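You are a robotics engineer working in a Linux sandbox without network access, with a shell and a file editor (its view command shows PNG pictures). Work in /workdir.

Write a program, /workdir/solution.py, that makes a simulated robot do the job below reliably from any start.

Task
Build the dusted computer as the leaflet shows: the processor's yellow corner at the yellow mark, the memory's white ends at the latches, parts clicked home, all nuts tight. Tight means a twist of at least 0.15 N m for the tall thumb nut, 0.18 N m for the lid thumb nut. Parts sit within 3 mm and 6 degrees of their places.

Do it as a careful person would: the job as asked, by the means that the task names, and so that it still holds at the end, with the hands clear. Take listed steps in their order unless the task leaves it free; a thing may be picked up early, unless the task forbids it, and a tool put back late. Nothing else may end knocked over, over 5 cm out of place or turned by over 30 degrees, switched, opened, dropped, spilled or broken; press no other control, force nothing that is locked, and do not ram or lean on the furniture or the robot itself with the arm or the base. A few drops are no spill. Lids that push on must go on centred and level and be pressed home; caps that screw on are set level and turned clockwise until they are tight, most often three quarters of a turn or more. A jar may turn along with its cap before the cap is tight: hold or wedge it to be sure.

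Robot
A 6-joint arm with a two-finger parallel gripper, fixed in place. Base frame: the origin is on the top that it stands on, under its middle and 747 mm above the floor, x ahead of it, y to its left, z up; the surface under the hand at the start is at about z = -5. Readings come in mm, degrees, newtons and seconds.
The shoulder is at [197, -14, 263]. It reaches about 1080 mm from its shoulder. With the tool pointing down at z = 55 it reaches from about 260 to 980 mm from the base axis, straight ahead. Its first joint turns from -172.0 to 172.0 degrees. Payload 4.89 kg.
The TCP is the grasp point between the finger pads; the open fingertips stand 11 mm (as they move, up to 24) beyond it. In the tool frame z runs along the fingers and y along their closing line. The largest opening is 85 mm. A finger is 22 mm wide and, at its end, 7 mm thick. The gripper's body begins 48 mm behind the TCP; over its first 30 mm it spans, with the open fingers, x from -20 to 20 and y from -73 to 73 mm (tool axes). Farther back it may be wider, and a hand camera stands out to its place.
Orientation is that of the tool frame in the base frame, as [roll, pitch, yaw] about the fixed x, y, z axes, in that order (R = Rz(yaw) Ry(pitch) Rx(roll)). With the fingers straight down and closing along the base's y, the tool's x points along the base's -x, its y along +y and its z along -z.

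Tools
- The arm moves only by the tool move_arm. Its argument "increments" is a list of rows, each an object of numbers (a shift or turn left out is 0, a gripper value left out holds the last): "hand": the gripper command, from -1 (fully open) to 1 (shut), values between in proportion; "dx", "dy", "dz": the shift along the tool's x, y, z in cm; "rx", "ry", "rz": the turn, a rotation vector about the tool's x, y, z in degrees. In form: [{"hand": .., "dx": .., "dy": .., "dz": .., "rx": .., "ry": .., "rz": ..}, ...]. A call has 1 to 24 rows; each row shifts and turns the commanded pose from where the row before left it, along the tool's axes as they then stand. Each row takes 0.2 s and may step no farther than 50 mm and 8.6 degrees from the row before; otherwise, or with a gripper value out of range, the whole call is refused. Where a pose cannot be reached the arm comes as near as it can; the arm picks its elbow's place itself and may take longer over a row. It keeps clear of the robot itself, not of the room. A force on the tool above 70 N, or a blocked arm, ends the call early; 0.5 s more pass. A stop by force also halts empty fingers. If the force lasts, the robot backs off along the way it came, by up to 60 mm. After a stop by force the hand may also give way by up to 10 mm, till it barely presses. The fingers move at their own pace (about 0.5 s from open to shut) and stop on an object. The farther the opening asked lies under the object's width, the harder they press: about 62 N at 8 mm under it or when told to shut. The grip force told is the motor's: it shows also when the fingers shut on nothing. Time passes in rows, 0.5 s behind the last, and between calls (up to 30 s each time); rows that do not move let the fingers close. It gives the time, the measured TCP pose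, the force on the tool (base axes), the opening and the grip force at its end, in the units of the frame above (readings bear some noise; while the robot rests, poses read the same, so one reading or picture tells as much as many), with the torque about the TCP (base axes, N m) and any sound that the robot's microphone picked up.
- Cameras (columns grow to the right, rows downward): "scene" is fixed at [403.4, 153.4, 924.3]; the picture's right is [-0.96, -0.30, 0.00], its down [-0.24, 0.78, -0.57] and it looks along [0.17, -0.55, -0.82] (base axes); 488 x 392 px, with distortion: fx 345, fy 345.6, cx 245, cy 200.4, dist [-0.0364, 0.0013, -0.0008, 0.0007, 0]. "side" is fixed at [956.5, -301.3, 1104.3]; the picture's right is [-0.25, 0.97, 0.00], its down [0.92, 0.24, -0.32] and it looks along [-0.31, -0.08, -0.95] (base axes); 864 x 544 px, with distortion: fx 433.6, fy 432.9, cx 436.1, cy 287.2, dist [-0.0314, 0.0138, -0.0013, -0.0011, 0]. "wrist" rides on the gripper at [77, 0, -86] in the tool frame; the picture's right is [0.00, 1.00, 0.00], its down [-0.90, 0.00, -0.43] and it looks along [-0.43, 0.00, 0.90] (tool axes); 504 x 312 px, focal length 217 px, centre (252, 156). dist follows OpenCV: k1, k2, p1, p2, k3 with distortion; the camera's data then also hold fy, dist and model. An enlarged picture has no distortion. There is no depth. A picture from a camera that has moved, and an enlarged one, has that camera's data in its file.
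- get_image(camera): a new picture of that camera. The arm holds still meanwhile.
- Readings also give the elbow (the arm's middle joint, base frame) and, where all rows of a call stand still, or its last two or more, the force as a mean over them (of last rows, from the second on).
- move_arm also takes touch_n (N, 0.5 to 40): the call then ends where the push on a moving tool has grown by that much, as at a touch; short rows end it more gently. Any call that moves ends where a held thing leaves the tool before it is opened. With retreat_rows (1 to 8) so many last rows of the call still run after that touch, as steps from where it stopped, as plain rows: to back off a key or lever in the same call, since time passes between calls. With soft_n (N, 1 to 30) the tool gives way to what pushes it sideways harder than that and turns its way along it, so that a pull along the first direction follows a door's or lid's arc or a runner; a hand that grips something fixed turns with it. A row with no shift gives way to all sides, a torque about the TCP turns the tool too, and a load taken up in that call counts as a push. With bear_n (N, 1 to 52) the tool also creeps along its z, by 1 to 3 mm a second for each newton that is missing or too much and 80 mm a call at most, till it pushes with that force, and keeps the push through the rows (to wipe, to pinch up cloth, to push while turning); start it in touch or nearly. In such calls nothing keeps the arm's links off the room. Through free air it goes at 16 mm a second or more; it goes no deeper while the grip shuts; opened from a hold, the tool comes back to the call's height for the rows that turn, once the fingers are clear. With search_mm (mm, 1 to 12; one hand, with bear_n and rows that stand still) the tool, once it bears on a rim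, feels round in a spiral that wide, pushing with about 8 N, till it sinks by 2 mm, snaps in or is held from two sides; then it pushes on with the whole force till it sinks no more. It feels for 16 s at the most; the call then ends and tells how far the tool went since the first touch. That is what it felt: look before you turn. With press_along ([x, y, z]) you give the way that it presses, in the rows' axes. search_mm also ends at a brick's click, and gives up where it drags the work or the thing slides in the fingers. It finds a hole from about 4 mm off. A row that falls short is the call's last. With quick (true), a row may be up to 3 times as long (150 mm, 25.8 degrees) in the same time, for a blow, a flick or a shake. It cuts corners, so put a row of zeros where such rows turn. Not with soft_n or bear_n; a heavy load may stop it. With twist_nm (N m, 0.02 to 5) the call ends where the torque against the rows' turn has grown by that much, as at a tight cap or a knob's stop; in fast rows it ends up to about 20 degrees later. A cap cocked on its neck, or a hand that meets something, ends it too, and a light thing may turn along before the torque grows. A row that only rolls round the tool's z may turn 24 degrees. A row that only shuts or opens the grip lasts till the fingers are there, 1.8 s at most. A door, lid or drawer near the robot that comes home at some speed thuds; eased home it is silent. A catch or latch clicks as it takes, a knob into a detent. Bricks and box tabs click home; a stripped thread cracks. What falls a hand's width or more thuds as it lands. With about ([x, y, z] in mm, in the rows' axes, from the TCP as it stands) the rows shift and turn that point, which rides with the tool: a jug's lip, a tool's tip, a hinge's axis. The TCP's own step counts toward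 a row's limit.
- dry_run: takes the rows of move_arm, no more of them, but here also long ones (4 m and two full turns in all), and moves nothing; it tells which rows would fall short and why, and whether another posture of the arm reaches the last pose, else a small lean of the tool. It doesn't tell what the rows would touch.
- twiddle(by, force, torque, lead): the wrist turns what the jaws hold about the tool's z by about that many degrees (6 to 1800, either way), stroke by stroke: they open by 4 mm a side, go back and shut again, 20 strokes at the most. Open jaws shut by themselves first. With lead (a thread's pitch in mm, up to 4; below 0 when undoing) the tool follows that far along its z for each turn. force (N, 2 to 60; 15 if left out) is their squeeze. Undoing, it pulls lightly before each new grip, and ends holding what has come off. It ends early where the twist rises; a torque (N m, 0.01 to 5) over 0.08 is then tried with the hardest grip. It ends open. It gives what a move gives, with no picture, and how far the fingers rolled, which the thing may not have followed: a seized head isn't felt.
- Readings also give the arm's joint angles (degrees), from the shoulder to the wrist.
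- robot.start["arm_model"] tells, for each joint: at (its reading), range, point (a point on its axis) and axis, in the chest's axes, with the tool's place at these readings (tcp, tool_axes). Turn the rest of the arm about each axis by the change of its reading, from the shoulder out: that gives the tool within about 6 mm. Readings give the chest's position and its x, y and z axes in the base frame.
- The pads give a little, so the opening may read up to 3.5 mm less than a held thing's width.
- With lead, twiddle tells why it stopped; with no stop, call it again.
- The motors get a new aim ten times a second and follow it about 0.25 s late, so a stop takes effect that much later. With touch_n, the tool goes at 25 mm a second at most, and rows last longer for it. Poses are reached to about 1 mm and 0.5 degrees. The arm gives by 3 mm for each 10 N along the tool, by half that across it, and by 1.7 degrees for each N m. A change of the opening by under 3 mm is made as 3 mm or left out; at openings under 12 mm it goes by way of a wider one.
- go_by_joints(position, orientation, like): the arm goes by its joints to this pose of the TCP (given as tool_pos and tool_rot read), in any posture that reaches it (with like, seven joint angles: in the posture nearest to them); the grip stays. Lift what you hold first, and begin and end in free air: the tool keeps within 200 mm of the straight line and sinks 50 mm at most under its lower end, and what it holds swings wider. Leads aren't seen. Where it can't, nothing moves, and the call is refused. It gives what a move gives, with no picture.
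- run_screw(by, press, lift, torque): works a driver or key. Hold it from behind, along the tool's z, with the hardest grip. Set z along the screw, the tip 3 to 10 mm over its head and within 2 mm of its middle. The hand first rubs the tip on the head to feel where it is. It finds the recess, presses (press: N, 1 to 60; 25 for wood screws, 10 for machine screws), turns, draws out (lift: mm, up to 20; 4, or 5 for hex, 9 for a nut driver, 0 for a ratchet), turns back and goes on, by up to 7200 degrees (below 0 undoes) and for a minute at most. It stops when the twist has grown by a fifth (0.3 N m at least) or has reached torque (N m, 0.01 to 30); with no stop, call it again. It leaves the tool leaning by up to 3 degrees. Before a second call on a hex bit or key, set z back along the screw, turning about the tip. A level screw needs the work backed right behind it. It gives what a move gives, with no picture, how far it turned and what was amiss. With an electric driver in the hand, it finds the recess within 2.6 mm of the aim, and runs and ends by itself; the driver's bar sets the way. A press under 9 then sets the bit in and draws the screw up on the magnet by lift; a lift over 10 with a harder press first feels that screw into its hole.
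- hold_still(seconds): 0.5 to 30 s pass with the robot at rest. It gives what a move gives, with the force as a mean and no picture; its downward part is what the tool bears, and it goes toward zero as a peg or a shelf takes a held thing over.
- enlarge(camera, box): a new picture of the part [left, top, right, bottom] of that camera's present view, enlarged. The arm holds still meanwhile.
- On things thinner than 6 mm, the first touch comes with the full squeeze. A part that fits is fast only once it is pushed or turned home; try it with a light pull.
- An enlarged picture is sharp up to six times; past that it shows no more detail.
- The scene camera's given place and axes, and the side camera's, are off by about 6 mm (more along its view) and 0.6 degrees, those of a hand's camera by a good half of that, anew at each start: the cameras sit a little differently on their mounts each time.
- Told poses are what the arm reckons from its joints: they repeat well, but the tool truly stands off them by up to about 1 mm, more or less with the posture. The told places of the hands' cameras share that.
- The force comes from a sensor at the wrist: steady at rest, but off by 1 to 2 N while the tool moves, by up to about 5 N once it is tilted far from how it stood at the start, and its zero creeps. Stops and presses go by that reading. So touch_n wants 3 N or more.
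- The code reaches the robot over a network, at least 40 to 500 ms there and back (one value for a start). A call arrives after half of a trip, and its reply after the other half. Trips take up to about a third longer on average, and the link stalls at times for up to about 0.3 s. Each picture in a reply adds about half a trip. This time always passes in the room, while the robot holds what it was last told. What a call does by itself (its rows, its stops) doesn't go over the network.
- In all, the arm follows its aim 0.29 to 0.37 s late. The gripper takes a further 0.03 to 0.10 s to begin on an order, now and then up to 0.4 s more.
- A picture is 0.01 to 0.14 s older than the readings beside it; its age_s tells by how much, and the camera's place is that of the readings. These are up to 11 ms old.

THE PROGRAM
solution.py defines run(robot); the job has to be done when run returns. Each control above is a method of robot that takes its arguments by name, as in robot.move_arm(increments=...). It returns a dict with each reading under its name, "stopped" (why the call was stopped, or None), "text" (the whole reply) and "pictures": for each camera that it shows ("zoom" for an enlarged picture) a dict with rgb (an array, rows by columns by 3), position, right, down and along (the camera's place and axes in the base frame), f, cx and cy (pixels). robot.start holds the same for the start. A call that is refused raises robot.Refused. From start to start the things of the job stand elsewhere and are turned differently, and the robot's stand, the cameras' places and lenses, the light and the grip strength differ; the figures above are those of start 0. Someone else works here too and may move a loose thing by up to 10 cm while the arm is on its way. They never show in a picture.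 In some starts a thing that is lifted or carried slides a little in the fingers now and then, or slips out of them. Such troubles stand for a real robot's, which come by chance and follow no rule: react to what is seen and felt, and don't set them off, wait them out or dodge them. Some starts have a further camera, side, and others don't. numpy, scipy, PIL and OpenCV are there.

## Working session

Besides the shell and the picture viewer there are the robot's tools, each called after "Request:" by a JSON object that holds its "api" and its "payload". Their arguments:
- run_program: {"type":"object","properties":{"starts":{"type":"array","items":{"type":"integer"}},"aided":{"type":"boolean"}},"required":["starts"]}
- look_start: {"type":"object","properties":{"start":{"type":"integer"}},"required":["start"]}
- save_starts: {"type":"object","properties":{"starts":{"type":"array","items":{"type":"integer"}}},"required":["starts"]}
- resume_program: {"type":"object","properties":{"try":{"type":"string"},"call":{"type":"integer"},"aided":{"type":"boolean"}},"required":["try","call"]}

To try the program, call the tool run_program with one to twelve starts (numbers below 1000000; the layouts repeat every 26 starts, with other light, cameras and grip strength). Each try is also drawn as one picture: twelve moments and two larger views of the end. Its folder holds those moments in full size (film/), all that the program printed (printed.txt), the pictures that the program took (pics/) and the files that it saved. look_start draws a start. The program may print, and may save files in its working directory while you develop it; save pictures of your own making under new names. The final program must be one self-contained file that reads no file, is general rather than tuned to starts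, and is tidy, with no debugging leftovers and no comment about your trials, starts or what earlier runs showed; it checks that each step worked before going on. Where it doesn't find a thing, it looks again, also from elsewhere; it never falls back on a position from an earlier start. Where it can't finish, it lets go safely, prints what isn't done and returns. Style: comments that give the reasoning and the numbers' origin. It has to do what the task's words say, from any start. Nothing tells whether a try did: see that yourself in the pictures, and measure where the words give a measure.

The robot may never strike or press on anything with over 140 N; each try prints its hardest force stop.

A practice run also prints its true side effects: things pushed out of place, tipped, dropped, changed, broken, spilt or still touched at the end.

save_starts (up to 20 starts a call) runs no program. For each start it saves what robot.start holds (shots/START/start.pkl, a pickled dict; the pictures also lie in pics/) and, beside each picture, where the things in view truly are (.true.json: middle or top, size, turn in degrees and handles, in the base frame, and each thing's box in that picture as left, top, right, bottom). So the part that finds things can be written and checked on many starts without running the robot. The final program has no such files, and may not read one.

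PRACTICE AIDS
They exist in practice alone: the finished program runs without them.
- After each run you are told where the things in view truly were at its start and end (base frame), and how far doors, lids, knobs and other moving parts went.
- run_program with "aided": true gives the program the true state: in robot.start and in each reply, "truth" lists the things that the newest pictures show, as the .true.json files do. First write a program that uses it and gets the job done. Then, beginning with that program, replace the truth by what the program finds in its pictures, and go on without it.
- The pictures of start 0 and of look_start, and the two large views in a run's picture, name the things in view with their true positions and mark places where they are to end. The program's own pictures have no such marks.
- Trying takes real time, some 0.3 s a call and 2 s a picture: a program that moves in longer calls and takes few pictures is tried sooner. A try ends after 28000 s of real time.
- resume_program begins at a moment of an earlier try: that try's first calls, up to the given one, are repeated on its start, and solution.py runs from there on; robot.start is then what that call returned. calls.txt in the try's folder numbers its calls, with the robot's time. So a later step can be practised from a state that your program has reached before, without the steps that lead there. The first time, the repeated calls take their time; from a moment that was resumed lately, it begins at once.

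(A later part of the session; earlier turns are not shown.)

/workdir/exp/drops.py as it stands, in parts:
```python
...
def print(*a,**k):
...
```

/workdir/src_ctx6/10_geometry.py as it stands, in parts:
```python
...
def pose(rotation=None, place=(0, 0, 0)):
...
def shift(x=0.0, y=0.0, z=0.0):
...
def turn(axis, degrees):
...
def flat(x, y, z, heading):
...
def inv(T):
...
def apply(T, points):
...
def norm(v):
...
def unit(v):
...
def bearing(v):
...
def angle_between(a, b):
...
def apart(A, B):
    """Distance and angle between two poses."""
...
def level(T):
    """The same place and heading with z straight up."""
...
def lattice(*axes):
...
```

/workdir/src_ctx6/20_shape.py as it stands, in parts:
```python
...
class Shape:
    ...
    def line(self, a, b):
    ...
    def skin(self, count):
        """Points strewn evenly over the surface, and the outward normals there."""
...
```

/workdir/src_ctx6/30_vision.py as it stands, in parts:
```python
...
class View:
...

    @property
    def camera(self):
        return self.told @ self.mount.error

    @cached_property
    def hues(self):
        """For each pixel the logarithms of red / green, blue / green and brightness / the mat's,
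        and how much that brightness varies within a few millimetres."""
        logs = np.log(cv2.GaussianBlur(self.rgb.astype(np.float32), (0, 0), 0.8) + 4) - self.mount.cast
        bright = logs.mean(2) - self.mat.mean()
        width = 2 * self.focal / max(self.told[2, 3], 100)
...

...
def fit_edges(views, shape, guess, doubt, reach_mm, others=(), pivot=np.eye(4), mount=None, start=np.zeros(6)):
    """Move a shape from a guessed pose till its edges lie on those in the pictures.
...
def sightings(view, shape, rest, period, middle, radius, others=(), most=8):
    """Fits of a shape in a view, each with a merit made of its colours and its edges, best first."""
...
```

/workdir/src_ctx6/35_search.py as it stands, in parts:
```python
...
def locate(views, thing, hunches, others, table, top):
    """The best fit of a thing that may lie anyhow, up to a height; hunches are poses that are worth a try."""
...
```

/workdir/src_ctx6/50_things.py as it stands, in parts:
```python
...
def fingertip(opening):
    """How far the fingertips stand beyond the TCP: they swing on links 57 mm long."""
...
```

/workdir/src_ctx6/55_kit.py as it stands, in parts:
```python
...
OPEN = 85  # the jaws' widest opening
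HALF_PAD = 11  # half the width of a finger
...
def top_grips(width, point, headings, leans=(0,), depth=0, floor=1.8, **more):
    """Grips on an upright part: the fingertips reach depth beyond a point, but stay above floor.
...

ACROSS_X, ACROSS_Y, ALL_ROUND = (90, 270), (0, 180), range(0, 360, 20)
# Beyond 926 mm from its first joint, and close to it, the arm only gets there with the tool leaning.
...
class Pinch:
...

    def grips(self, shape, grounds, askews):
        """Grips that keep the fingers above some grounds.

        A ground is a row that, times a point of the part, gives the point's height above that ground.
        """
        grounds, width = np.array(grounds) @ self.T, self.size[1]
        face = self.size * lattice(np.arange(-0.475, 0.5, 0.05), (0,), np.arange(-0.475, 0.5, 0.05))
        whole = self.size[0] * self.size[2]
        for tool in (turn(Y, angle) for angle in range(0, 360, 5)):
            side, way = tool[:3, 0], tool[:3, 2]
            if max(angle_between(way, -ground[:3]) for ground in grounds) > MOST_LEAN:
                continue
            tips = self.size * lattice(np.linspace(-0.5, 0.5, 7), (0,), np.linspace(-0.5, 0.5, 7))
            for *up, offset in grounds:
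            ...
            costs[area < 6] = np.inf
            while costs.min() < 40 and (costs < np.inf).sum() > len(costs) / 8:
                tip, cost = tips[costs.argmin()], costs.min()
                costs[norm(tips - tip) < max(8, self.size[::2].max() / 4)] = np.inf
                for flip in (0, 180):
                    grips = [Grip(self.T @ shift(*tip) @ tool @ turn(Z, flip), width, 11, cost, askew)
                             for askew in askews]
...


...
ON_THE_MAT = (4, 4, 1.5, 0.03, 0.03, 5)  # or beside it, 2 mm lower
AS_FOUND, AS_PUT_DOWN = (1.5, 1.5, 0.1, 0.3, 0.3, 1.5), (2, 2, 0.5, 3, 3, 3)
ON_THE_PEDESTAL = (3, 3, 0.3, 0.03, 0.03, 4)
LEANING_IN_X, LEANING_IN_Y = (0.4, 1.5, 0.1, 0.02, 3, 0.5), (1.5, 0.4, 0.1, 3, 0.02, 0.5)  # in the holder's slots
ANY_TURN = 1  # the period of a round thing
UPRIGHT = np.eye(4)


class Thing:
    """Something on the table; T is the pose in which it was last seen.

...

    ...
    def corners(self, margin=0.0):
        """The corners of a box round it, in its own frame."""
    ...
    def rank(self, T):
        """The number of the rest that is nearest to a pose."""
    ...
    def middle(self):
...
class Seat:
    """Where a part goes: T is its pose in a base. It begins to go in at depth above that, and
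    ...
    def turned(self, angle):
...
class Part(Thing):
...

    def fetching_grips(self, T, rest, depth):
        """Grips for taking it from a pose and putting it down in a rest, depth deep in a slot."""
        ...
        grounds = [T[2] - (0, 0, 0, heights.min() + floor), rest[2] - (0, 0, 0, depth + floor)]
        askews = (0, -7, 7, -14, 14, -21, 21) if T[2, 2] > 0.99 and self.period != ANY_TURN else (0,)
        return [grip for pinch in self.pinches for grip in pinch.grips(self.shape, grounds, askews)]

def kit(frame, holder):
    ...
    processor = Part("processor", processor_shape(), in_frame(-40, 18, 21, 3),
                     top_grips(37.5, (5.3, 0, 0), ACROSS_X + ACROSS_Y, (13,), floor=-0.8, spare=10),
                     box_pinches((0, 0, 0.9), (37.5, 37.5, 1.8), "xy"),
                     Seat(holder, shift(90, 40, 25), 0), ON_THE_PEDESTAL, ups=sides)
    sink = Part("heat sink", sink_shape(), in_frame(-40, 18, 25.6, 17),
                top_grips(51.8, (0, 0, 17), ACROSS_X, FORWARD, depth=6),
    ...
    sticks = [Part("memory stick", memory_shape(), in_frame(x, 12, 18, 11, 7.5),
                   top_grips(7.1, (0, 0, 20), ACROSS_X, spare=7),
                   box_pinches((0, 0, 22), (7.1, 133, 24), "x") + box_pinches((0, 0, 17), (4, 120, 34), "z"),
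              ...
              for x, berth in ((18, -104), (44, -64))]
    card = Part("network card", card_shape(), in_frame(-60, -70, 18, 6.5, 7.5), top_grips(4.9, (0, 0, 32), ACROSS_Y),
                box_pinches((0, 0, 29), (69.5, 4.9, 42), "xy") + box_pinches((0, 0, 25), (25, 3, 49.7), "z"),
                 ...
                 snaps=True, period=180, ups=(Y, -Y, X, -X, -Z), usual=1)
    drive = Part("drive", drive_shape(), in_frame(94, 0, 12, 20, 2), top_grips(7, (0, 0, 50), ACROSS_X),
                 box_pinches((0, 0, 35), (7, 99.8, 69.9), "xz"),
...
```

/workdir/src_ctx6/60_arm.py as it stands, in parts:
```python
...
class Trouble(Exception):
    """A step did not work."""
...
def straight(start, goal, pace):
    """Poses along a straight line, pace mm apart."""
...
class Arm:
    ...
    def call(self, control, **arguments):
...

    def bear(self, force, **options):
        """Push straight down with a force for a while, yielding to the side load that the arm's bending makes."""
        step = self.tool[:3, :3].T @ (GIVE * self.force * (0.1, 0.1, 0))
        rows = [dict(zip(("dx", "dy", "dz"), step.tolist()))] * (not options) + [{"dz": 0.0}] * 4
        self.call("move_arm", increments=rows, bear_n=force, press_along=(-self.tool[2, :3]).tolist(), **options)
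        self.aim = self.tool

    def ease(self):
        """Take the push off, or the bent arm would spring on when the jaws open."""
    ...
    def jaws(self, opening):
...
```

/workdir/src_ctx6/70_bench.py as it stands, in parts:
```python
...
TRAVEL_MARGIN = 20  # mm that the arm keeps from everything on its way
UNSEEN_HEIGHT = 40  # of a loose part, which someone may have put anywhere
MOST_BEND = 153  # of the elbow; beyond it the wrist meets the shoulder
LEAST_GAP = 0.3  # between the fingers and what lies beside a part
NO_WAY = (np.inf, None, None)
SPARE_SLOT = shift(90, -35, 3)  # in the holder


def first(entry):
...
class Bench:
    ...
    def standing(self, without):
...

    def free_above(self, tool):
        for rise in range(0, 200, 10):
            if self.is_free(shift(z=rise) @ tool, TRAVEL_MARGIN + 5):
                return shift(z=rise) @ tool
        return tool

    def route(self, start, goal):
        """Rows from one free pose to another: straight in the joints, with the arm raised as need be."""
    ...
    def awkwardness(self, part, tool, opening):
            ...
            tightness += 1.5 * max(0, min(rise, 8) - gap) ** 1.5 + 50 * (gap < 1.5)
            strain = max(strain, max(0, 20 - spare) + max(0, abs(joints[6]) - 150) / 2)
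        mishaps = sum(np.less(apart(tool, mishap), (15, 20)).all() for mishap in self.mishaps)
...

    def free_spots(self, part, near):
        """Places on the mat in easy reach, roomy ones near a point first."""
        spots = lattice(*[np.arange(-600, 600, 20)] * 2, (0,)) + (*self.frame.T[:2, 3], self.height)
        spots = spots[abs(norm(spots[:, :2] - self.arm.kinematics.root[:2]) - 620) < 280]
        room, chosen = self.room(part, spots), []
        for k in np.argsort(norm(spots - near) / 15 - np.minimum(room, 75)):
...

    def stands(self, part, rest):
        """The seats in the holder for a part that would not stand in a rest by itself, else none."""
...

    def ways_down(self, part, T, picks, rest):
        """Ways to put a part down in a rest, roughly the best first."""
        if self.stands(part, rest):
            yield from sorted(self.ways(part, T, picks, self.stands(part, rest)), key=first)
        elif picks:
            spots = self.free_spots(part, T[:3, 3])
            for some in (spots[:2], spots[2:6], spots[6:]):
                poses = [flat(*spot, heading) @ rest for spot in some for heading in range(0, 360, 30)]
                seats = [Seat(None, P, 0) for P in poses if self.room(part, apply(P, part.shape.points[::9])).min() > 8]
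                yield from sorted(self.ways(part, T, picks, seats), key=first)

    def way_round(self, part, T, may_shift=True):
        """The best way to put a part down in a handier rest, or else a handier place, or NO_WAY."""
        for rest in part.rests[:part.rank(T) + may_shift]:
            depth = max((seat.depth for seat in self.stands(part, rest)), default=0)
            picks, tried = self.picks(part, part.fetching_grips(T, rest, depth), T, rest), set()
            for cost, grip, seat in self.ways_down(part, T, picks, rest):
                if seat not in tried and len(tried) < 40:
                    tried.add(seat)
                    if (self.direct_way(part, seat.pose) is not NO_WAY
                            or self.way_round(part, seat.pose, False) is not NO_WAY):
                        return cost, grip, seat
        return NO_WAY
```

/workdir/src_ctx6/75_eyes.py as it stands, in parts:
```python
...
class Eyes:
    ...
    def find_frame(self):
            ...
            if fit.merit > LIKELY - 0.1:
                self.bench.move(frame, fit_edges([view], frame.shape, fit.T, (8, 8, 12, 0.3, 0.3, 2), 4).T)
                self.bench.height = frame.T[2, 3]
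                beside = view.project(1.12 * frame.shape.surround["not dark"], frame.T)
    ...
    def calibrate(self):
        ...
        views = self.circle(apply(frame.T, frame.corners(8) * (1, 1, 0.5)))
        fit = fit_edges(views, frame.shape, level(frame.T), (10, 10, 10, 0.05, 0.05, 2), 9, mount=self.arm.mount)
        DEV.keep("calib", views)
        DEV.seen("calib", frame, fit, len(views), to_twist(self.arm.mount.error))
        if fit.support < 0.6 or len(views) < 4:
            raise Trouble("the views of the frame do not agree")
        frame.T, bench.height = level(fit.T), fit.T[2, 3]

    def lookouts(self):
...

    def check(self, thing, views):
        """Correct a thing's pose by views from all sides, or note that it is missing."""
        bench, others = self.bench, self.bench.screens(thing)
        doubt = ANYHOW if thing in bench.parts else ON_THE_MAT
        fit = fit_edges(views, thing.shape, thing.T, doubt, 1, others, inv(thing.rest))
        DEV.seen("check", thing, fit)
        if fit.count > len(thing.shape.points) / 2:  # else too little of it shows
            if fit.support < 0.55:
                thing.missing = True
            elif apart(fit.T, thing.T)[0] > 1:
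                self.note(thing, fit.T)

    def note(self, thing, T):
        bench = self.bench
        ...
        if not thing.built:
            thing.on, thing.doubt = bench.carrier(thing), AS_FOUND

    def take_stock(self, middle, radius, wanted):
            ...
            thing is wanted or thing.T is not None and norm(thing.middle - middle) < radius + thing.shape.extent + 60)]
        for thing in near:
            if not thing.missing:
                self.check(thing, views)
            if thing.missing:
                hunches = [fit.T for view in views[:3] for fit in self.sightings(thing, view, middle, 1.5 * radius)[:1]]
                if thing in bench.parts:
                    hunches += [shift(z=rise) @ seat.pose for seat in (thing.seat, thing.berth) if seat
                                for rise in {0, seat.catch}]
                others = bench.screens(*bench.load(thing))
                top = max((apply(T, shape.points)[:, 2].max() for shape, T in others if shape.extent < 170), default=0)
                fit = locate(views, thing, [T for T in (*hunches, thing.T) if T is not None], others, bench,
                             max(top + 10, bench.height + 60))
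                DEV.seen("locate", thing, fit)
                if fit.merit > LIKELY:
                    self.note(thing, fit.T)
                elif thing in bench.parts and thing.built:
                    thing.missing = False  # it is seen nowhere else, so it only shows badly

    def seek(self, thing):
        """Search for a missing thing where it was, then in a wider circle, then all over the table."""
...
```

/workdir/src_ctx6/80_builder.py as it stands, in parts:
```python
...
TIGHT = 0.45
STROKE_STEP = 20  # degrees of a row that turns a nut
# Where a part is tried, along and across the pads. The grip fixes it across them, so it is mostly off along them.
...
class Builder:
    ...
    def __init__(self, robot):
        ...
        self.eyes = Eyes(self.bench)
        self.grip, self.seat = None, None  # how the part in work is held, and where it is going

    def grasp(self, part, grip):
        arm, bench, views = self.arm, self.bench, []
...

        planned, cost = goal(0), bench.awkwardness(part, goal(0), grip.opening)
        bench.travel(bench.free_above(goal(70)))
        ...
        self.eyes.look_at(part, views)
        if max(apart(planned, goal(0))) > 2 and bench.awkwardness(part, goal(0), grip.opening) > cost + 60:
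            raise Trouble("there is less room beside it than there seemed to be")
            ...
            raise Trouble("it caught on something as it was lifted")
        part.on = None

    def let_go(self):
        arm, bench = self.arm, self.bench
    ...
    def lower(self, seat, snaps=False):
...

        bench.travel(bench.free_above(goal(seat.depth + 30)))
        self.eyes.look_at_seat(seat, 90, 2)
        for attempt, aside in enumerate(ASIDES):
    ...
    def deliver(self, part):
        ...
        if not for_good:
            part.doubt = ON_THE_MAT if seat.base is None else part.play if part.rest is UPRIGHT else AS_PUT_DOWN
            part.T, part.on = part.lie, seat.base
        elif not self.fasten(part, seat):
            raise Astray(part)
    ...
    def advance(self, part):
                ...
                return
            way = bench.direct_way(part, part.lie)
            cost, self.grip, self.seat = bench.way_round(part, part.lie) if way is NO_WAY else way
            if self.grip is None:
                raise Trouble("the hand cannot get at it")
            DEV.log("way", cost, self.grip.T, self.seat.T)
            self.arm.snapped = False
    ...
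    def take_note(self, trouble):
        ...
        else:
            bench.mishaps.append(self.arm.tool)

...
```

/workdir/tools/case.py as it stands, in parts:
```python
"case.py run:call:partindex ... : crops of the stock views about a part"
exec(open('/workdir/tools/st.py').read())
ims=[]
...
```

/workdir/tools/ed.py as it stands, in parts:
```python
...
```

```bash
cd /workdir && cat > /tmp/e.py <<'E'
exec(open('/workdir/tools/ed.py').read())
sub('75',"""        fit = fit_edges(views, frame.shape, level(frame.T), (10, 10, 10, 0.05, 0.05, 2), 9, mount=self.arm.mount)
        DEV.keep("calib", views)
""","""        for reach in (16, 8, 4):
            fit = fit_edges(views, frame.shape, frame.T, (10, 10, 10, 0.05, 0.05, 2), reach, mount=self.arm.mount)
            frame.T = level(fit.T)
        DEV.keep("calib", views)
""","""        if fit.support < 0.6 or len(views) < 4:
            raise Trouble("the views of the frame do not agree")
        frame.T, bench.height = level(fit.T), fit.T[2, 3]
""","""        if fit.support < 0.7 or len(views) < 4:
            raise Trouble("the views of the frame do not agree")
        bench.height = frame.T[2, 3]
""",
"""                self.bench.move(frame, fit_edges([view], frame.shape, fit.T, (8, 8, 12, 0.3, 0.3, 2), 4).T)
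""","""                self.bench.move(frame, level(fit_edges([view], frame.shape, fit.T, (8, 8, 12, 0.3, 0.3, 2), 4).T))
""",
("    def check(self, thing, views):","    def note("),'''    def check(self, thing, views):
        """Whether views from all sides leave a thing where it was; if they show it nudged, note that."""
        kept, nudged = (fit_edges(views, thing.shape, thing.T, doubt, 1, self.bench.screens(thing), inv(thing.rest))
                        for doubt in (UNMOVED, ANYHOW if thing in self.bench.parts else ON_THE_MAT))
        DEV.seen("check", thing, nudged, "kept", kept.support)
        if kept.count < len(thing.shape.points) / 2:  # too little of it shows
            return True
        if nudged.support > max(kept.support + 0.08, 0.6):
            self.note(thing, nudged.T)
            return True
        return kept.support > 0.52

''',
("        for thing in near:\n            if not thing.missing:","    def seek("),'''        for thing in near:
            if thing.missing or not self.check(thing, views):
                hunches = [fit.T for view in views[:3] for fit in self.sightings(thing, view, middle, 1.5 * radius)[:1]]
                if thing in bench.parts:
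                    hunches += [shift(z=rise) @ seat.pose for seat in (thing.seat, thing.berth) if seat
                                for rise in {0, seat.catch}]
                others = bench.screens(*bench.load(thing))
                top = max((apply(T, shape.points)[:, 2].max() for shape, T in others if shape.extent < 170), default=0)
                fit = locate(views, thing, [T for T in (*hunches, thing.T) if T is not None], others, bench,
                             max(top + 10, bench.height + 60))
                DEV.seen("locate", thing, fit)
                if fit.merit > (LIKELY if thing.missing else SURE):
                    self.note(thing, fit.T)
                elif thing in bench.parts and thing.built:
                    thing.missing = False  # it is seen nowhere else, so it only shows badly

''')
sub('55',"AS_FOUND, AS_PUT_DOWN = (1.5, 1.5, 0.1, 0.3, 0.3, 1.5), (2, 2, 0.5, 3, 3, 3)\n","AS_FOUND, UNMOVED = (1.5, 1.5, 0.1, 0.3, 0.3, 1.5), (0.03,) * 6\n",
"ACROSS_X + ACROSS_Y, (13,), floor=-0.8, spare=10),","ACROSS_X + ACROSS_Y, (13, 25), floor=-0.8, spare=10),",
"ON_THE_PEDESTAL, ups=sides)","ON_THE_PEDESTAL,\n                     ups=[*(unit(side + TIPPING * Z) for side in sides[:4]), -Z])",
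"UPRIGHT = np.eye(4)\n","UPRIGHT = np.eye(4)\nTIPPING = 0.36  # the slant at which the processor, set on its edge, tips face up by itself\n",
"top_grips(7.1, (0, 0, 20), ACROSS_X, spare=7)","slot_grips(7.1, 20, ACROSS_X, spare=7)",
"top_grips(4.9, (0, 0, 32), ACROSS_Y)","slot_grips(4.9, 32, ACROSS_Y)",
"top_grips(7, (0, 0, 50), ACROSS_X)","slot_grips(7, 50, ACROSS_X)",
"ACROSS_X, ACROSS_Y, ALL_ROUND =",'''def slot_grips(width, height, headings, **more):
    """Grips for pressing a part into a slot: straight from above, unless the arm cannot get there so."""
    return [grip for lean in (0, -12, 12, -24, 24)
            for grip in top_grips(width, (0, 0, height), headings, (lean,), cost=4 * abs(lean), **more)]


ACROSS_X, ACROSS_Y, ALL_ROUND =''')
sub('70',"MOST_BEND = 153 ","MOST_BEND = 157.5 ","SPARE_SLOT = shift(90, -35, 3)  # in the holder\n","EASY_REACH = (340, 900)  # from the first joint\n",
("    def free_above(","    def route("),'''    def free_above(self, tool):
        """The nearest free pose above a pose; at the end of its reach the arm has to draw in as it rises."""
        inward = unit((self.arm.kinematics.root - tool[:3, 3]) * (1, 1, 0))
        tools = (shift(*rise * way) @ tool for way in (Z, Z + inward / 2) for rise in range(0, 350, 10))
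        return next((T for T in tools if self.is_free(T, TRAVEL_MARGIN + 5)), tool)

''',
"max(0, 20 - spare) + max(0, abs(joints[6]) - 150) / 2)","max(0, 20 - spare, 3 * (joints[3] - 150)) + max(0, abs(joints[6]) - 150) / 2)",
"        spots = spots[abs(norm(spots[:, :2] - self.arm.kinematics.root[:2]) - 620) < 280]\n","        spots = spots[self.stretch(spots) == 0]\n",
"    def free_spots(",'''    def stretch(self, points):
        """How far points are out of easy reach."""
        distance = norm((points - self.arm.kinematics.root)[..., :2])
        return abs(distance - np.clip(distance, *EASY_REACH))

    def free_spots(''',
("    def stands(",None),'''    def ways_down(self, part, T, picks, rest):
        """Ways to put a part down in a rest, roughly the best first."""
        if part.berth is not None and rest is UPRIGHT:
            yield from sorted(self.ways(part, T, picks, [part.berth, part.berth.turned(180)]), key=first)
        elif picks:
            spots = self.free_spots(part, T[:3, 3])
            for some in (spots[:2], spots[2:6], spots[6:]):
                poses = [flat(*spot, heading) @ rest for spot in some for heading in range(0, 360, 30)]
                seats = [Seat(None, P, 0) for P in poses if self.room(part, apply(P, part.shape.points[::9])).min() > 8]
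                yield from sorted(self.ways(part, T, picks, seats), key=first)

    def way_round(self, part, T, may_shift=True):
        """The best way to put a part down in a handier rest, or else a handier place, or NO_WAY."""
        for rest in part.rests[:part.rank(T) + may_shift]:
            depth = part.berth.depth if part.berth is not None and rest is UPRIGHT else 0
            picks, tried = self.picks(part, part.fetching_grips(T, rest, depth), T, rest), set()
            for cost, grip, seat in self.ways_down(part, T, picks, rest):
                if seat not in tried and len(tried) < 40:
                    tried.add(seat)
                    if (tips_over(rest) or self.direct_way(part, seat.pose) is not NO_WAY
                            or self.way_round(part, seat.pose, False) is not NO_WAY):
                        return cost, grip, seat
        return NO_WAY

    def touches(self, part):
        """Tool poses that put the shut fingertips on top of a part, as (cost, point touched, tool)."""
        points, normals = part.shape.skin(300)
        top, touches, tried = normals @ part.T[2, :3] > 0.7, [], []
        for point, normal in zip(points[top], normals[top]):
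            brink = part.shape.distance(point + 7 * np.cross(normal, [X, -X, Y, -Y, Z, -Z])).max()
            point = apply(part.T, point)
            if brink < 4 and all(norm(point - other) > part.shape.extent / 4 for other in tried):
                tried.append(point)
                turns = [(bearing(self.frame.T[:3, 0]) + heading, 0) for heading in range(0, 360, 45)]
                turns += [(bearing(point - self.arm.kinematics.root), lean) for lean in (-20, -40, -55)]
                tools = [flat(*point, heading) @ turn(X, 180) @ turn(Y, lean)
                         @ shift(x=HALF_PAD * (lean < 0), z=-fingertip(0)) for heading, lean in turns]
                touches += [(5 * brink + self.awkwardness(part, tool, 0), point, tool) for tool in tools
                            if self.clearance(shift(z=8) @ tool, 0, [(part.shape, part.T)]) > 1]
        return [touch for touch in touches if touch[0] < np.inf]

    def way_out(self, part):
        """How to draw a part that cannot be gripped to a roomier or nearer place: a tool pose on it, and a shift."""
        obstacles, points, pulls = self.obstacles(part), apply(part.T, part.shape.points), []

        def gap(pull):
            return min(shape.distance(apply(inv(T), points + pull)).min() for shape, T in obstacles)

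        least_gap = min(gap(0), 0) - 1
        for heading in range(0, 360, 30):
            for length in range(10, 250, 10):
                pull = length * (self.frame.T @ turn(Z, heading))[:3, 0]
                if gap(pull) < least_gap:
                    break
                room = min(self.room(part, points + pull).min(), 50)
                pulls += [(self.stretch(part.middle + pull) - room + length / 8, pull)] * (length % 30 == 0)
        touches = self.touches(part)
        for _, pull in sorted(pulls, key=first):
            # A part follows straight if it is drawn by a point ahead of its middle.
            ahead = part.middle + part.shape.extent / 3 * unit(pull)
            for _, _, tool in sorted(touches, key=lambda touch: touch[0] + norm(touch[1] - ahead) / 2)[:40]:
                if all(self.clearance(shift(z=2) @ T, 0, obstacles) > 1 for T in straight(tool, shift(*pull) @ tool, 10)):
                    return tool, pull
        raise Trouble("the hand cannot get at it")
''')
sub('55',"class Thing:",'''def tips_over(rest):
    return np.isclose(rest[2, 2], TIPPING / np.hypot(1, TIPPING))


class Thing:''')
sub('60',"    def ease(self):",'''    def wipe(self, way, force):
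        """Move by a level shift while pushing straight down with a force."""
        step = self.tool[:3, :3].T @ way / 30
        self.call("move_arm", increments=[dict(zip(("dx", "dy", "dz"), step.tolist()))] * 3,
                  bear_n=force, press_along=(-self.tool[2, :3]).tolist())
        self.aim = self.tool

    def ease(self):''',
"def bear(self, force, **options):","def bear(self, force):","] * (not options) + [","] + [","(-self.tool[2, :3]).tolist(), **options)","(-self.tool[2, :3]).tolist())")
sub('80',"""            if self.grip is None:
                raise Trouble("the hand cannot get at it")
""","""            if self.grip is None:
                return self.draw_out(part)
""","    def let_go(self):",'''    def draw_out(self, part):
        """Draw a part along under the shut fingertips, as far as it follows easily."""
        arm, bench = self.arm, self.bench
        self.aim, pull = bench.way_out(part)
        touch = inv(part.T) @ self.aim
        DEV.log("way out", self.aim, pull)
        bench.travel(bench.free_above(shift(z=70) @ self.aim))
        arm.jaws(OPEN)
        self.eyes.look_at(part, [])
        arm.jaws(0)
        if not arm.line(shift(z=14) @ part.T @ touch, 10, touch_n=6):
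            raise Trouble("the hand met something above it")
        if arm.rise(-18, 2, touch_n=4):
            raise Astray(part)
        begin = arm.tool
        for _ in range(round(norm(pull) / 15)):
            if norm(arm.force[:2]) < 2 * DRAWING_FORCE:
                arm.wipe(15 * unit(pull), DRAWING_FORCE)
        part.T, part.on, part.missing = shift(*(arm.tool - begin)[:3, 3]) @ part.T, None, True
        arm.ease()
        self.withdraw()

    def let_go(self):''',
"STROKE_STEP = 20 ","DRAWING_FORCE = 8  # N on a part that is drawn along\nSTROKE_STEP = 20 ",
"        self.grip, self.seat = None, None  # how the part in work is held, and where it is going\n","        self.grip, self.seat = None, None  # how the part in work is held, and where it is going\n        self.aim = self.arm.tool  # the tool pose that the step in work is after\n",
"planned, cost = goal(0),","self.aim, cost = goal(0),","apart(planned, goal(0))","apart(self.aim, goal(0))",
"        bench.travel(bench.free_above(goal(seat.depth + 30)))\n","        self.aim = goal(0)\n        bench.travel(bench.free_above(goal(seat.depth + 30)))\n",
"bench.mishaps.append(self.arm.tool)","bench.mishaps.append(self.aim)",
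"""            part.doubt = ON_THE_MAT if seat.base is None else part.play if part.rest is UPRIGHT else AS_PUT_DOWN
            part.T, part.on = part.lie, seat.base
""","""            part.doubt = ON_THE_MAT if seat.base is None else part.play
            part.T, part.on, part.missing = part.lie, seat.base, tips_over(part.rest)
""")
E
python3 /tmp/e.py && cat > /tmp/a.py <<'E'
exec(open('/workdir/tools/st.py').read())
for c in sys.argv[1:]:
    r,n,k=c.split(':');r=r.replace('_','_start')
    b=bench_at(r,int(n));p=b.parts[int(k)];b.arm.tool=b.arm.aim=shift(*b.frame.T[:2,3],300)@turn(X,180)
    t=time.time();w=b.direct_way(p,p.lie);w=b.way_round(p,p.lie) if w is NO_WAY else w
    print(c,p.name,fmt(inv(b.frame.T)@p.T),'%.1fs'%(time.time()-t),w[0])
    if w is not NO_WAY: print('   leans',*['%.0f'%angle_between((T@w[1].T)[:3,2],-Z) for T in(p.T,w[2].pose)],fmt(w[2].pose),fmt(w[1].T));continue
    t=time.time()
    try: tool,pull=b.way_out(p);print('   out',fmt(inv(b.frame.T)@tool),b.frame.T[:3,:3].T@pull,'%.1fs'%(time.time()-t),why(b,tool,0,p))
    except Trouble as e: print('   ',e)
E
cp /tmp/a.py tools/way.py; python3 tools/way.py 028_1:1300:10 029_2:300:0 029_5:300:0 029_7:500:0 029_2:1900:9 029_9:1150:6 029_50:1200:5 029_5:1300:6; python3 tools/feas.py 24 8
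```

```text
028_1:1300:10 lid <-341.7 67.2 0.1|0.1 -0.1 -63.9> 0.5s inf
    the hand cannot get at it
029_2:300:0 processor <248.3 211.5 3.8|180.0 -1.5 32.7> 0.3s 131.90151651159394
   leans 58 50 <497.9 -457.5 13.4|0.0 -70.2 150.0> <26.2 0.0 -17.3|-0.0 60.0 180.0>
029_5:300:0 processor <244.8 -193.2 3.6|177.6 0.6 24.5> 0.4s 135.62347133862966
   leans 62 50 <520.7 -299.5 12.5|-70.2 0.0 -60.0> <0.0 -19.7 -17.4|0.0 60.0 90.0>
029_7:500:0 processor <-49.5 178.2 39.9|-166.8 3.3 167.3> 0.4s 194.72426660733524
   leans 48 60 <409.2 -494.6 10.3|0.0 70.2 -30.0> <-12.1 0.0 -18.2|0.0 -50.0 180.0>
029_2:1900:9 drive <147.5 10.2 3.5|0.0 53.9 179.9> 0.7s inf
   out <132.7 -25.5 42.5|180.0 0.0 90.0> [ 15.   -25.98   0.  ] 0.5s j[ -33   34    0  114  149   90 -121] gap 10.9
029_9:1150:6 memory stick <52.8 -0.3 17.3|-176.8 85.2 -176.9> 0.5s inf
   out <61.9 26.7 44.3|180.0 -0.0 90.0> [ 0. 30. -0.] 0.4s j[ -43   46    0   88  134   90 -136] gap 2.8
029_50:1200:5 memory stick <2.4 -56.4 29.5|172.5 -74.3 165.9> 0.4s inf
   out <-38.3 -85.3 48.2|-180.0 -0.0 -0.0> [-15.   -25.98   0.  ] 0.5s j[-67  29   0 123 152  90 -79] gap 4.1
029_5:1300:6 memory stick <168.0 -291.2 2.4|-0.3 15.2 -84.4> 0.2s inf
   out <176.1 -299.7 59.1|180.0 0.0 0.0> [210.   0.   0.] 1.2s j[ -36   24    0  132  156   90 -120] gap 7.9
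24 4s 
8 3s 
```

```bash
cd /workdir && python3 - <<'E'
exec(open('/workdir/tools/ed.py').read())
sub('70',"for lean in (-20, -40, -55)]","for lean in (20, 40, 55)]","HALF_PAD * (lean < 0)","HALF_PAD * (lean > 0)")
E
cat > /tmp/b.py <<'E'
exec(open('/workdir/tools/st.py').read())
for c in sys.argv[1:]:
    r,n,k=c.split(':');r=r.replace('_','_start')
    b=bench_at(r,int(n));part=b.parts[int(k)];print(c)
    S=b.standing([part]);points=apply(part.T,part.shape.points)
    gap=lambda pull:min((t.bulk.distance(apply(inv(t.T),points+pull)).min().round(1),t.name) for t in S)
    print(gap(0),[(round(c),apply(inv(b.frame.T),p).round()) for c,p,t in b.touches(part)][::4])
    for h in range(0,360,30):
        for l in range(10,250,10):
            pull=l*(b.frame.T@turn(Z,h))[:3,0]
            if gap(pull)[0]<min(gap(0)[0],0)-1: break
        print(h,l,gap(pull),b.room(part,points+pull).min().round(),end='; ')
    print()
E
python3 /tmp/b.py 029_2:1900:9 029_9:1150:6 029_50:1200:5; python3 tools/way.py 028_1:1300:10; python3 tools/case.py 029_2:1900:9 029_9:1150:6 029_50:1200:5
```

```text
029_2:1900:9
(np.float64(1.3), 'frame') [(-3, array([118., -27.,  28.])), (-3, array([139.,  -7.,  13.])), (17, array([146.,  22.,   8.])), (-2, array([110.,   1.,  35.])), (57, array([110.,   1.,  35.])), (34, array([109.,  29.,  36.])), (46, array([140., -35.,  12.])), (33, array([125.,  41.,  24.])), (31, array([128.,  18.,  21.])), (146, array([107.,  52.,  37.])), (3, array([ 98., -29.,  43.])), (3, array([ 98., -29.,  43.])), (38, array([ 98., -29.,  43.]))]
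0 40 (np.float64(-5.5), 'holder') -6.0; 30 40 (np.float64(-4.1), 'holder') -4.0; 60 30 (np.float64(-2.1), 'frame') -2.0; 90 30 (np.float64(-5.6), 'frame') -6.0; 120 10 (np.float64(-1.3), 'frame') -1.0; 150 10 (np.float64(-2.5), 'frame') -2.0; 180 10 (np.float64(-3.6), 'frame') -4.0; 210 10 (np.float64(-2.5), 'frame') -2.0; 240 10 (np.float64(-1.3), 'frame') -1.0; 270 50 (np.float64(-5.4), 'frame') -5.0; 300 60 (np.float64(-4.8), 'frame') -5.0; 330 40 (np.float64(-5.1), 'holder') -5.0; 
029_9:1150:6
(np.float64(-0.1), 'frame') [(80, array([58., 62., 17.])), (21, array([74., 19., 18.])), (5, array([ 67., -17.,  19.])), (4, array([ 67., -17.,  19.])), (35, array([57., 34., 17.])), (100, array([79., 57., 18.])), (15, array([ 64., -37.,  20.])), (27, array([ 64., -37.,  20.])), (46, array([58.,  7., 17.]))]
0 10 (np.float64(-4.1), 'frame') -4.0; 30 10 (np.float64(-5.9), 'frame') -6.0; 60 10 (np.float64(-5.1), 'frame') -5.0; 90 80 (np.float64(-7.0), 'leaflet') -7.0; 120 20 (np.float64(-2.4), 'frame') -2.0; 150 10 (np.float64(-2.4), 'frame') -2.0; 180 10 (np.float64(-2.4), 'frame') -2.0; 210 10 (np.float64(-2.4), 'frame') -2.0; 240 10 (np.float64(-2.1), 'frame') -2.0; 270 240 (np.float64(74.1), 'frame') -37.0; 300 10 (np.float64(-5.1), 'frame') -5.0; 330 10 (np.float64(-5.5), 'frame') -5.0; 
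029_50:1200:5
(np.float64(-0.4), 'frame') [(204, array([-21., -47.,  26.])), (21, array([-26., -98.,  28.])), (10, array([-26., -98.,  28.])), (-3, array([-24., -72.,  27.])), (-3, array([-24., -72.,  27.])), (10, array([-24., -72.,  27.])), (16, array([  1., -19.,  30.])), (3, array([  1., -19.,  30.])), (11, array([ -46., -101.,   23.])), (11, array([ -46., -101.,   23.])), (24, array([ -46., -101.,   23.])), (12, array([12.,  0., 31.])), (12, array([12.,  0., 31.])), (9, array([ -5., -62.,  28.])), (9, array([ -5., -62.,  28.])), (42, array([ -5., -62.,  28.])), (13, array([ -1., -40.,  31.])), (13, array([ -1., -40.,  31.]))]
0 10 (np.float64(-3.8), 'frame') -4.0; 30 10 (np.float64(-2.4), 'frame') -2.0; 60 20 (np.float64(-2.1), 'frame') -2.0; 90 20 (np.float64(-2.4), 'frame') -2.0; 120 10 (np.float64(-2.0), 'frame') -2.0; 150 10 (np.float64(-2.1), 'frame') -2.0; 180 10 (np.float64(-1.7), 'frame') -2.0; 210 10 (np.float64(-1.5), 'frame') -2.0; 240 60 (np.float64(-2.0), 'frame') -2.0; 270 20 (np.float64(-2.6), 'frame') -3.0; 300 10 (np.float64(-3.2), 'frame') -3.0; 330 10 (np.float64(-3.6), 'frame') -4.0; 
028_1:1300:10 lid <-341.7 67.2 0.1|0.1 -0.1 -63.9> 0.5s inf
   out <-236.7 60.2 30.4|180.0 -20.0 168.0> [ 30.   -51.96   0.  ] 3.6s j[-24  77   0  34 131  87 172] gap 3.4
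029_2:1900:9 drive rank 4 on frame <147.5 10.2 3.5|0.0 53.9 179.9>
029_9:1150:6 memory stick rank 4 on frame <52.8 -0.3 17.3|-176.8 85.2 -176.9>
029_50:1200:5 memory stick rank 3 on frame <2.4 -56.4 29.5|172.5 -74.3 165.9>
```

View /workdir/out/m.png

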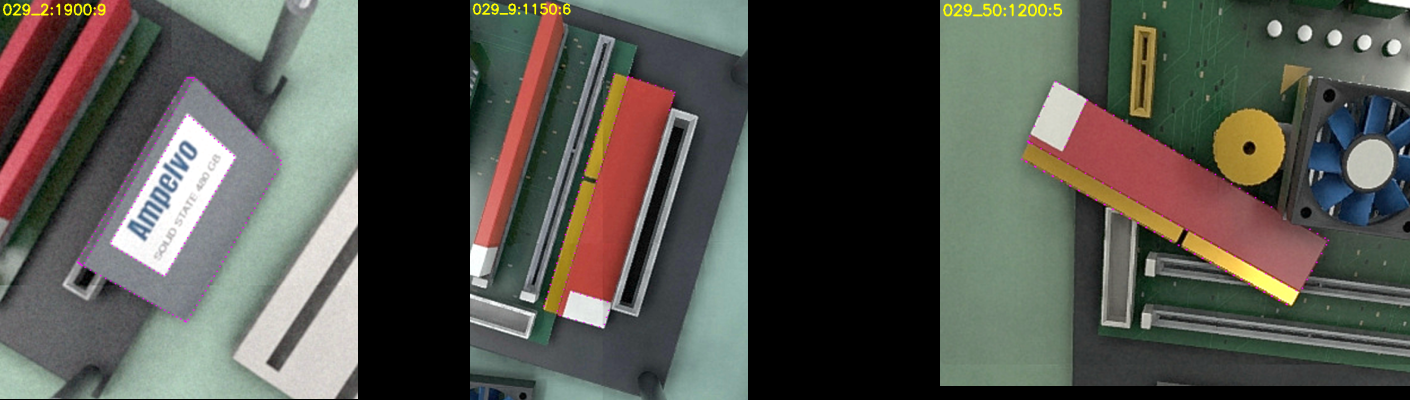

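```bash
cd /workdir && cat > /tmp/c.py <<'E'
exec(open('/workdir/tools/st.py').read())
b=bench_at('029_start50',1200);p=b.parts[5];b.arm.tool=b.arm.aim=shift(*b.frame.T[:2,3],300)@turn(X,180)
G=p.fetching_grips(p.T,p.rest,0);print(len(G))
R=[(min(b.clearance(shift(z=r)@p.T@g.T,g.opening,b.obstacles(p)) for r in (2.5,9,25)),g) for g in G]
for c,g in sorted(R,key=lambda r:-r[0])[:8]: print('%.1f'%c,'%.0f'%g.cost,g.opening,fmt(inv(b.frame.T)@p.T@g.T@shift(z=fingertip(34))))
print(sorted({round((g.T@shift(z=fingertip(34)))[1,3]) for g in G}))
E
python3 /tmp/c.py
```

```text
146
-1.1 37 45.0 <-27.7 -87.4 25.2|-164.1 11.6 -108.6>
-1.1 37 45.0 <-27.7 -87.4 25.2|164.1 -11.6 71.4>
-3.0 28 45.0 <-13.9 -49.9 29.4|-160.8 35.5 -100.5>
-3.0 28 45.0 <-13.9 -49.9 29.4|160.8 -35.5 79.5>
-3.8 38 45.0 <-28.2 -87.1 27.1|-163.2 -22.0 -118.4>
-3.8 38 45.0 <-28.2 -87.1 27.1|163.2 22.0 61.6>
-3.8 30 45.0 <-27.3 -87.6 23.5|-164.5 2.0 -111.4>
-3.8 30 45.0 <-27.3 -87.6 23.5|164.5 -2.0 68.6>
[-40, -20, 0, 20, 40]
```

```bash
cd /workdir && cat > /tmp/e.py <<'E'
exec(open('/workdir/tools/ed.py').read())
sub('55',"def grips(self, shape, grounds, askews):","def grips(self, shape, grounds, askews, cramped):",
"""gives the point's height above that ground.
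""","""gives the point's height above that ground.
        For a cramped place there are many more grips, and the jaws come less wide open.
""",
"""        whole = self.size[0] * self.size[2]
""","""        whole = self.size[0] * self.size[2]
        spare, spacing, steps = (6.5, 1.5, 11) if cramped else (11, max(8, self.size[::2].max() / 4), 7)
        steps = np.linspace(-0.5, 0.5, steps)
""","lattice(np.linspace(-0.5, 0.5, 7), (0,), np.linspace(-0.5, 0.5, 7))","lattice(steps, (0,), steps)",
"while costs.min() < 40 and (costs < np.inf).sum() > len(costs) / 8:","while costs.min() < 42 and (cramped or (costs < np.inf).mean() > 1 / 8):",
"< max(8, self.size[::2].max() / 4)] = np.inf","< spacing] = np.inf","width, 11, cost, askew)","width, spare, cost, askew)",
"for angle in range(0, 360, 5)):","for angle in range(0, 360, 15 if cramped else 5)):",
"def fetching_grips(self, T, rest, depth):","def fetching_grips(self, T, rest, depth, cramped):","pinch.grips(self.shape, grounds, askews)","pinch.grips(self.shape, grounds, askews, cramped)",
"if T[2, 2] > 0.99 and self.period != ANY_TURN else (0,)","if T[2, 2] > 0.99 and self.period != ANY_TURN and not cramped else (0,)",
("    @property\n    def lies_level","    @property\n    def middle"),'''    @property
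    def lie(self):
        """Its pose without the tilt that a fit, or the play in a slot, gives it."""
        tilt = angle_between(self.rest[2, :3], self.T[2, :3])
        if tilt > 2.5 and self.doubt is AS_FOUND:
            return self.T
        gripped = shift(z=0.8 * self.corners()[-1, 2] * (tilt > 5))  # the jaws will set it upright about this point
        return level(self.T @ inv(self.rest) @ gripped) @ inv(gripped) @ self.rest

''',
"    def fetching_grips(",'''    def is_berthed(self):
        """Whether it is in its place in the holder, if perhaps leaning."""
        return self.berth is not None and apart(self.berth.pose, self.T)[0] < 6 and self.T[2, 2] > 0.9

    def fetching_grips(''')
sub('75',"bench.carrier(thing), AS_FOUND","bench.carrier(thing), thing.play if thing.is_berthed() else AS_FOUND")
sub('70',"def way_round(self, part, T, may_shift=True):","def way_round(self, part, T, may_shift=True, cramped=False):","part.fetching_grips(T, rest, depth)","part.fetching_grips(T, rest, depth, cramped)",
"    def touches(",'''    def way(self, part, T):
        """The best next step with a part from a pose: to build it in, or else to put it down better."""
        way = self.direct_way(part, T)
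        return self.way_round(part, T) if way is NO_WAY else way

    def touches(''',
("        least_gap = min(gap(0), 0) - 1","        touches = self.touches"),'''        least_gap = np.clip(gap(0), -2, 0) - 1.5  # since a fit may be sunk a little into what it lies on
        for heading in range(0, 360, 30):
            for length in range(10, 250, 10):
                pull = length * (self.frame.T @ turn(Z, heading))[:3, 0]
                if gap(pull) < least_gap or self.inland([part.middle + pull]) < min(10, self.inland([part.middle])):
                    break
                if length % 30 == 0:
                    next_cost = min(self.way(part, shift(*pull) @ part.lie)[0], 400)
                    pulls.append((next_cost + self.stretch(part.middle + pull) - min(gap(pull), 40) + length / 4, pull))
        DEV.log("pulls", sorted((round(c), *np.round(self.frame.T[:3, :2].T @ p)) for c, p in pulls)[:6])
''')
sub('80',("            way = bench.direct_way(part, part.lie)","            DEV.log(\"way\""),'''            way = bench.way(part, part.lie)
            _, self.grip, self.seat = bench.way_round(part, part.lie, cramped=True) if way is NO_WAY else way
            if self.grip is None or self.misses > 2 and part.doubt is AS_FOUND:
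                return self.draw_out(part)
''','DEV.log("way", cost,','DEV.log("way", _,',
"        self.aim = self.arm.tool  #","        self.misses = 0  # grips in a row that came to nothing\n        self.aim = self.arm.tool  #",
"        self.aim, cost = goal(0),","        self.misses += 1\n        self.aim, cost = goal(0),","        part.on = None\n\n    def draw_out","        part.on, self.misses = None, 0\n\n    def draw_out",
"        arm, bench = self.arm, self.bench\n        self.aim, pull =","        arm, bench, self.misses = self.arm, self.bench, 0\n        self.aim, pull =")
sub('/workdir/tools/way.py',"w=b.direct_way(p,p.lie);w=b.way_round(p,p.lie) if","w=b.way(p,p.lie);w=b.way_round(p,p.lie,cramped=True) if","    t=time.time();w","    if p.is_berthed(): p.doubt=p.play\n    t=time.time();w")
E
python3 /tmp/e.py; grep -n "DEV" tools/dev.py | head -3;  python3 tools/way.py 028_1:1300:10 029_2:1900:9 029_9:1150:6 029_50:1200:5 029_5:1300:6
```

```text
028_1:1300:10 lid <-341.7 67.2 0.1|0.1 -0.1 -63.9> 1.3s infTraceback (most recent call last):
  File "/workdir/tools/way.py", line 10, in <module>
    try: tool,pull=b.way_out(p);print('   out',fmt(inv(b.frame.T)@tool),b.frame.T[:3,:3].T@pull,'%.1fs'%(time.time()-t),why(b,tool,0,p))
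                   ~~~~~~~~~^^^
  File "/workdir/src/70_bench.py", line 260, in way_out
    DEV.log("pulls", sorted((round(c), *np.round(self.frame.T[:3, :2].T @ p)) for c, p in pulls)[:6])
    ^^^
NameError: name 'DEV' is not defined
```

```bash
cd /workdir && cat >> tools/st.py <<'E'
class _D:
    def __getattr__(s,n): return (lambda *a:print('    ',*[fmt(x) if getattr(x,'shape',0)==(4,4) else str(x).replace('np.float64','') for x in a])) if n=='log' else (lambda *a,**k:None)
DEV=_D()
E
python3 tools/way.py 028_1:1300:10 029_2:1900:9 029_9:1150:6 029_50:1200:5 029_5:1300:6
```

```text
028_1:1300:10 lid <-341.7 67.2 0.1|0.1 -0.1 -63.9> 1.3s inf
     pulls [(101, (120.0), (-208.0)), (117, (105.0), (-182.0)), (139, (90.0), (-156.0)), (170, (75.0), (-130.0)), (209, (60.0), (-104.0)), (224, (45.0), (-78.0))]
   out <-236.7 60.2 30.4|180.0 -20.0 168.0> [ 51.96 -30.     0.  ] 36.3s j[-24  77   0  34 131  87 172] gap 3.4
029_2:1900:9 drive <147.5 10.2 3.5|0.0 53.9 179.9> 3.7s inf
     pulls [(398, (15.0), (-26.0)), (403, (26.0), (15.0)), (404, (26.0), (-15.0)), (406, (-0.0), (-30.0)), (408, (30.0), (0.0))]
   out <132.7 -25.5 42.5|180.0 0.0 90.0> [ 15.   -25.98   0.  ] 3.8s j[ -33   34    0  114  149   90 -121] gap 10.9
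029_9:1150:6 memory stick <52.8 -0.3 17.3|-176.8 85.2 -176.9> 0.9s inf
     pulls [(114, (-0.0), (-210.0)), (121, (-0.0), (-240.0)), (124, (-0.0), (-90.0)), (132, (-0.0), (-180.0)), (133, (-0.0), (-60.0)), (133, (0.0), (60.0))]
   out <62.8 48.9 43.6|-180.0 -0.0 -0.0> [  -0. -210.    0.] 7.2s j[-44  47   0  86 133  90 -47] gap 3.1
029_50:1200:5 memory stick <2.4 -56.4 29.5|172.5 -74.3 165.9> 0.7s 195.3333231414513
   leans 32 60 <168.7 -332.9 64.5|90.0 0.0 30.0> <25.1 -36.1 17.0|-90.0 -0.0 120.0>
029_5:1300:6 memory stick <168.0 -291.2 2.4|-0.3 15.2 -84.4> 0.6s 42.12366606529051
   leans 33 30 <493.0 -137.5 -1.7|0.0 0.0 179.9> <0.0 -56.7 41.7|180.0 30.0 -90.0>
```

```bash
cd /workdir && sed -i 's| + length / 4, pull))| + length / 2, pull))|' src/70_bench.py && cat > /tmp/c.py <<'E'
exec(open('/workdir/tools/st.py').read())
b=bench_at('029_start5',1300);p=b.parts[6];print(fmt(inv(p.berth.pose)@p.T),fmt(inv(b.parts[5].berth.pose)@p.T))
E
python3 /tmp/c.py; python3 tools/case.py 029_5:1300:6; python3 tools/tl.py 029_start5 | grep -i mem | cut -c1-250
```

```text
<-4.3 -0.2 -1.2|-0.3 15.2 -0.0> <35.7 -0.2 -1.2|-0.3 15.2 -0.0>
029_5:1300:6 memory stick rank 0 on holder <-68.3 -0.2 1.8|-0.3 15.2 -0.0>
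memory stick@1058: w D slip#811 L(.75 e1) w w D slip#889 L(frame .33 e4) L(.69 e2) NOWAY#921 L(frame .55 e1)+++++++ GIVEUP#1031
```

View /workdir/out/m.png

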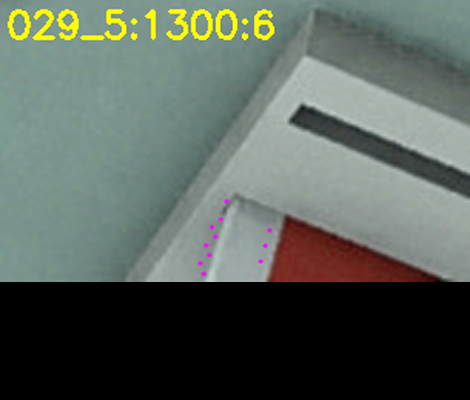

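```bash
cd /workdir && cat > /tmp/c.py <<'E'
exec(open('/workdir/tools/st.py').read())
b=bench_at('029_start5',1300);p=b.parts[6];p.doubt=p.play;g=p.grips[0];b.arm.tool=b.arm.aim=shift(*b.frame.T[:2,3],300)@turn(X,180)
print(fmt(inv(p.berth.pose)@p.lie),b.direct_way(p,p.lie)[0])
for g in p.grips[:2]: print(why(b,shift(z=2.5)@p.lie@g.T,g.opening,p),why(b,shift(z=2.5)@p.seat.pose@g.T,g.opening,p))
for q in b.parts[:6]: print(q.name,fmt(inv(q.seat.pose)@q.T),q.built,q.on and q.on.name)
E
python3 /tmp/c.py; grep -n "memory stick" runs/029_start5/log.txt | grep -v refit | head -20 | cut -c1-150
```

```text
<2.8 -0.1 -2.2|-0.0 -0.0 -0.0> inf
j[ -35   25    0  132  158   90 -125] gap -1.3 j[-14  50   0  77 127  90 172] gap 1.5
j[-35  25   0 132 158  90  55] gap -1.3 j[-14  50   0  77 127  90  -8] gap 1.4
processor <283.0 -213.6 -16.3|179.2 -1.7 24.5> True None
heat sink <0.0 0.4 -1.9|1.5 -2.5 -0.3> True frame
tall nut <-0.2 -0.5 1.6|0.2 -0.1 -150.0> True frame
tall nut <-0.1 -1.1 -0.3|-0.0 -0.1 150.0> True frame
fan <0.0 0.0 0.0|0.0 0.0 0.0> True heat sink
memory stick <0.0 -0.0 0.0|-0.0 0.0 -0.0> True frame
62:161 check memory stick <536.2 -139.0 -2.0|0.1 7.6 -179.8> sup 0.86 574 merit 0.00 err [0.98 -0.92 -0.12]
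63:161 check memory stick <495.0 -138.7 -2.3|-0.2 5.9 179.8> sup 0.90 440 merit 0.00 err [0.25 -0.77 -0.38]
81:200 check memory stick <537.2 -138.8 -1.7|0.0 9.3 179.9> sup 0.89 604 merit 0.00 err [1.49 -0.79 0.13]
82:200 check memory stick <496.6 -138.8 -1.6|0.2 7.9 -179.8> sup 0.89 473 merit 0.00 err [1.26 -0.72 0.28]
100:239 check memory stick <537.5 -138.8 -1.9|-0.2 10.0 179.8> sup 0.86 642 merit 0.00 err [1.56 -0.88 -0.17]
101:239 check memory stick <497.0 -138.8 -1.6|0.1 8.6 -180.0> sup 0.87 507 merit 0.00 err [1.48 -0.77 0.25]
126:278 check memory stick <537.3 -138.7 -1.9|-0.0 9.5 179.9> sup 0.85 686 merit 0.00 err [1.49 -0.65 -0.14]
127:278 check memory stick <496.9 -138.6 -2.1|0.1 9.0 -179.9> sup 0.89 549 merit 0.00 err [1.22 -0.55 -0.32]
151:317 check memory stick <537.0 -138.6 -1.9|0.1 9.1 -179.9> sup 0.81 681 merit 0.00 err [1.33 -0.55 -0.13]
152:317 check memory stick <497.0 -138.5 -1.8|-0.2 8.9 179.8> sup 0.87 582 merit 0.00 err [1.34 -0.54 -0.04]
176:356 check memory stick <537.0 -138.3 -2.2|-0.3 9.2 179.8> sup 0.88 687 merit 0.00 err [1.26 -0.41 -0.41]
177:356 check memory stick <497.0 -138.3 -2.1|0.0 9.3 180.0> sup 0.90 603 merit 0.00 err [1.28 -0.33 -0.35]
201:395 check memory stick <536.4 -138.3 -2.1|-0.1 8.1 179.9> sup 0.86 682 merit 0.00 err [1.02 -0.36 -0.30]
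202:395 check memory stick <496.1 -138.2 -2.1|-0.1 7.5 179.9> sup 0.86 635 merit 0.00 err [0.88 -0.24 -0.22]
226:434 check memory stick <536.5 -138.3 -2.2|-0.2 8.3 179.9> sup 0.90 681 merit 0.00 err [1.03 -0.38 -0.40]
227:434 check memory stick <496.2 -138.2 -2.2|-0.3 7.9 179.9> sup 0.90 680 merit 0.00 err [0.89 -0.28 -0.35]
361:605 check memory stick <536.2 -138.8 -2.6|-0.2 4.4 -180.0> sup 0.88 545 merit 0.00 err [1.88 -0.84 -0.64]
362:605 check memory stick <496.8 -138.6 -2.5|-0.4 5.5 180.0> sup 0.88 559 merit 0.00 err [2.14 -0.68 -0.56]
517:786 check memory stick <536.5 -139.0 -2.8|-0.1 4.7 180.0> sup 0.89 498 merit 0.00 err [2.15 -0.99 -0.82]
518:786 check memory stick <497.4 -138.8 -2.6|-0.1 6.3 -180.0> sup 0.87 414 merit 0.00 err [2.54 -0.86 -0.66]
```

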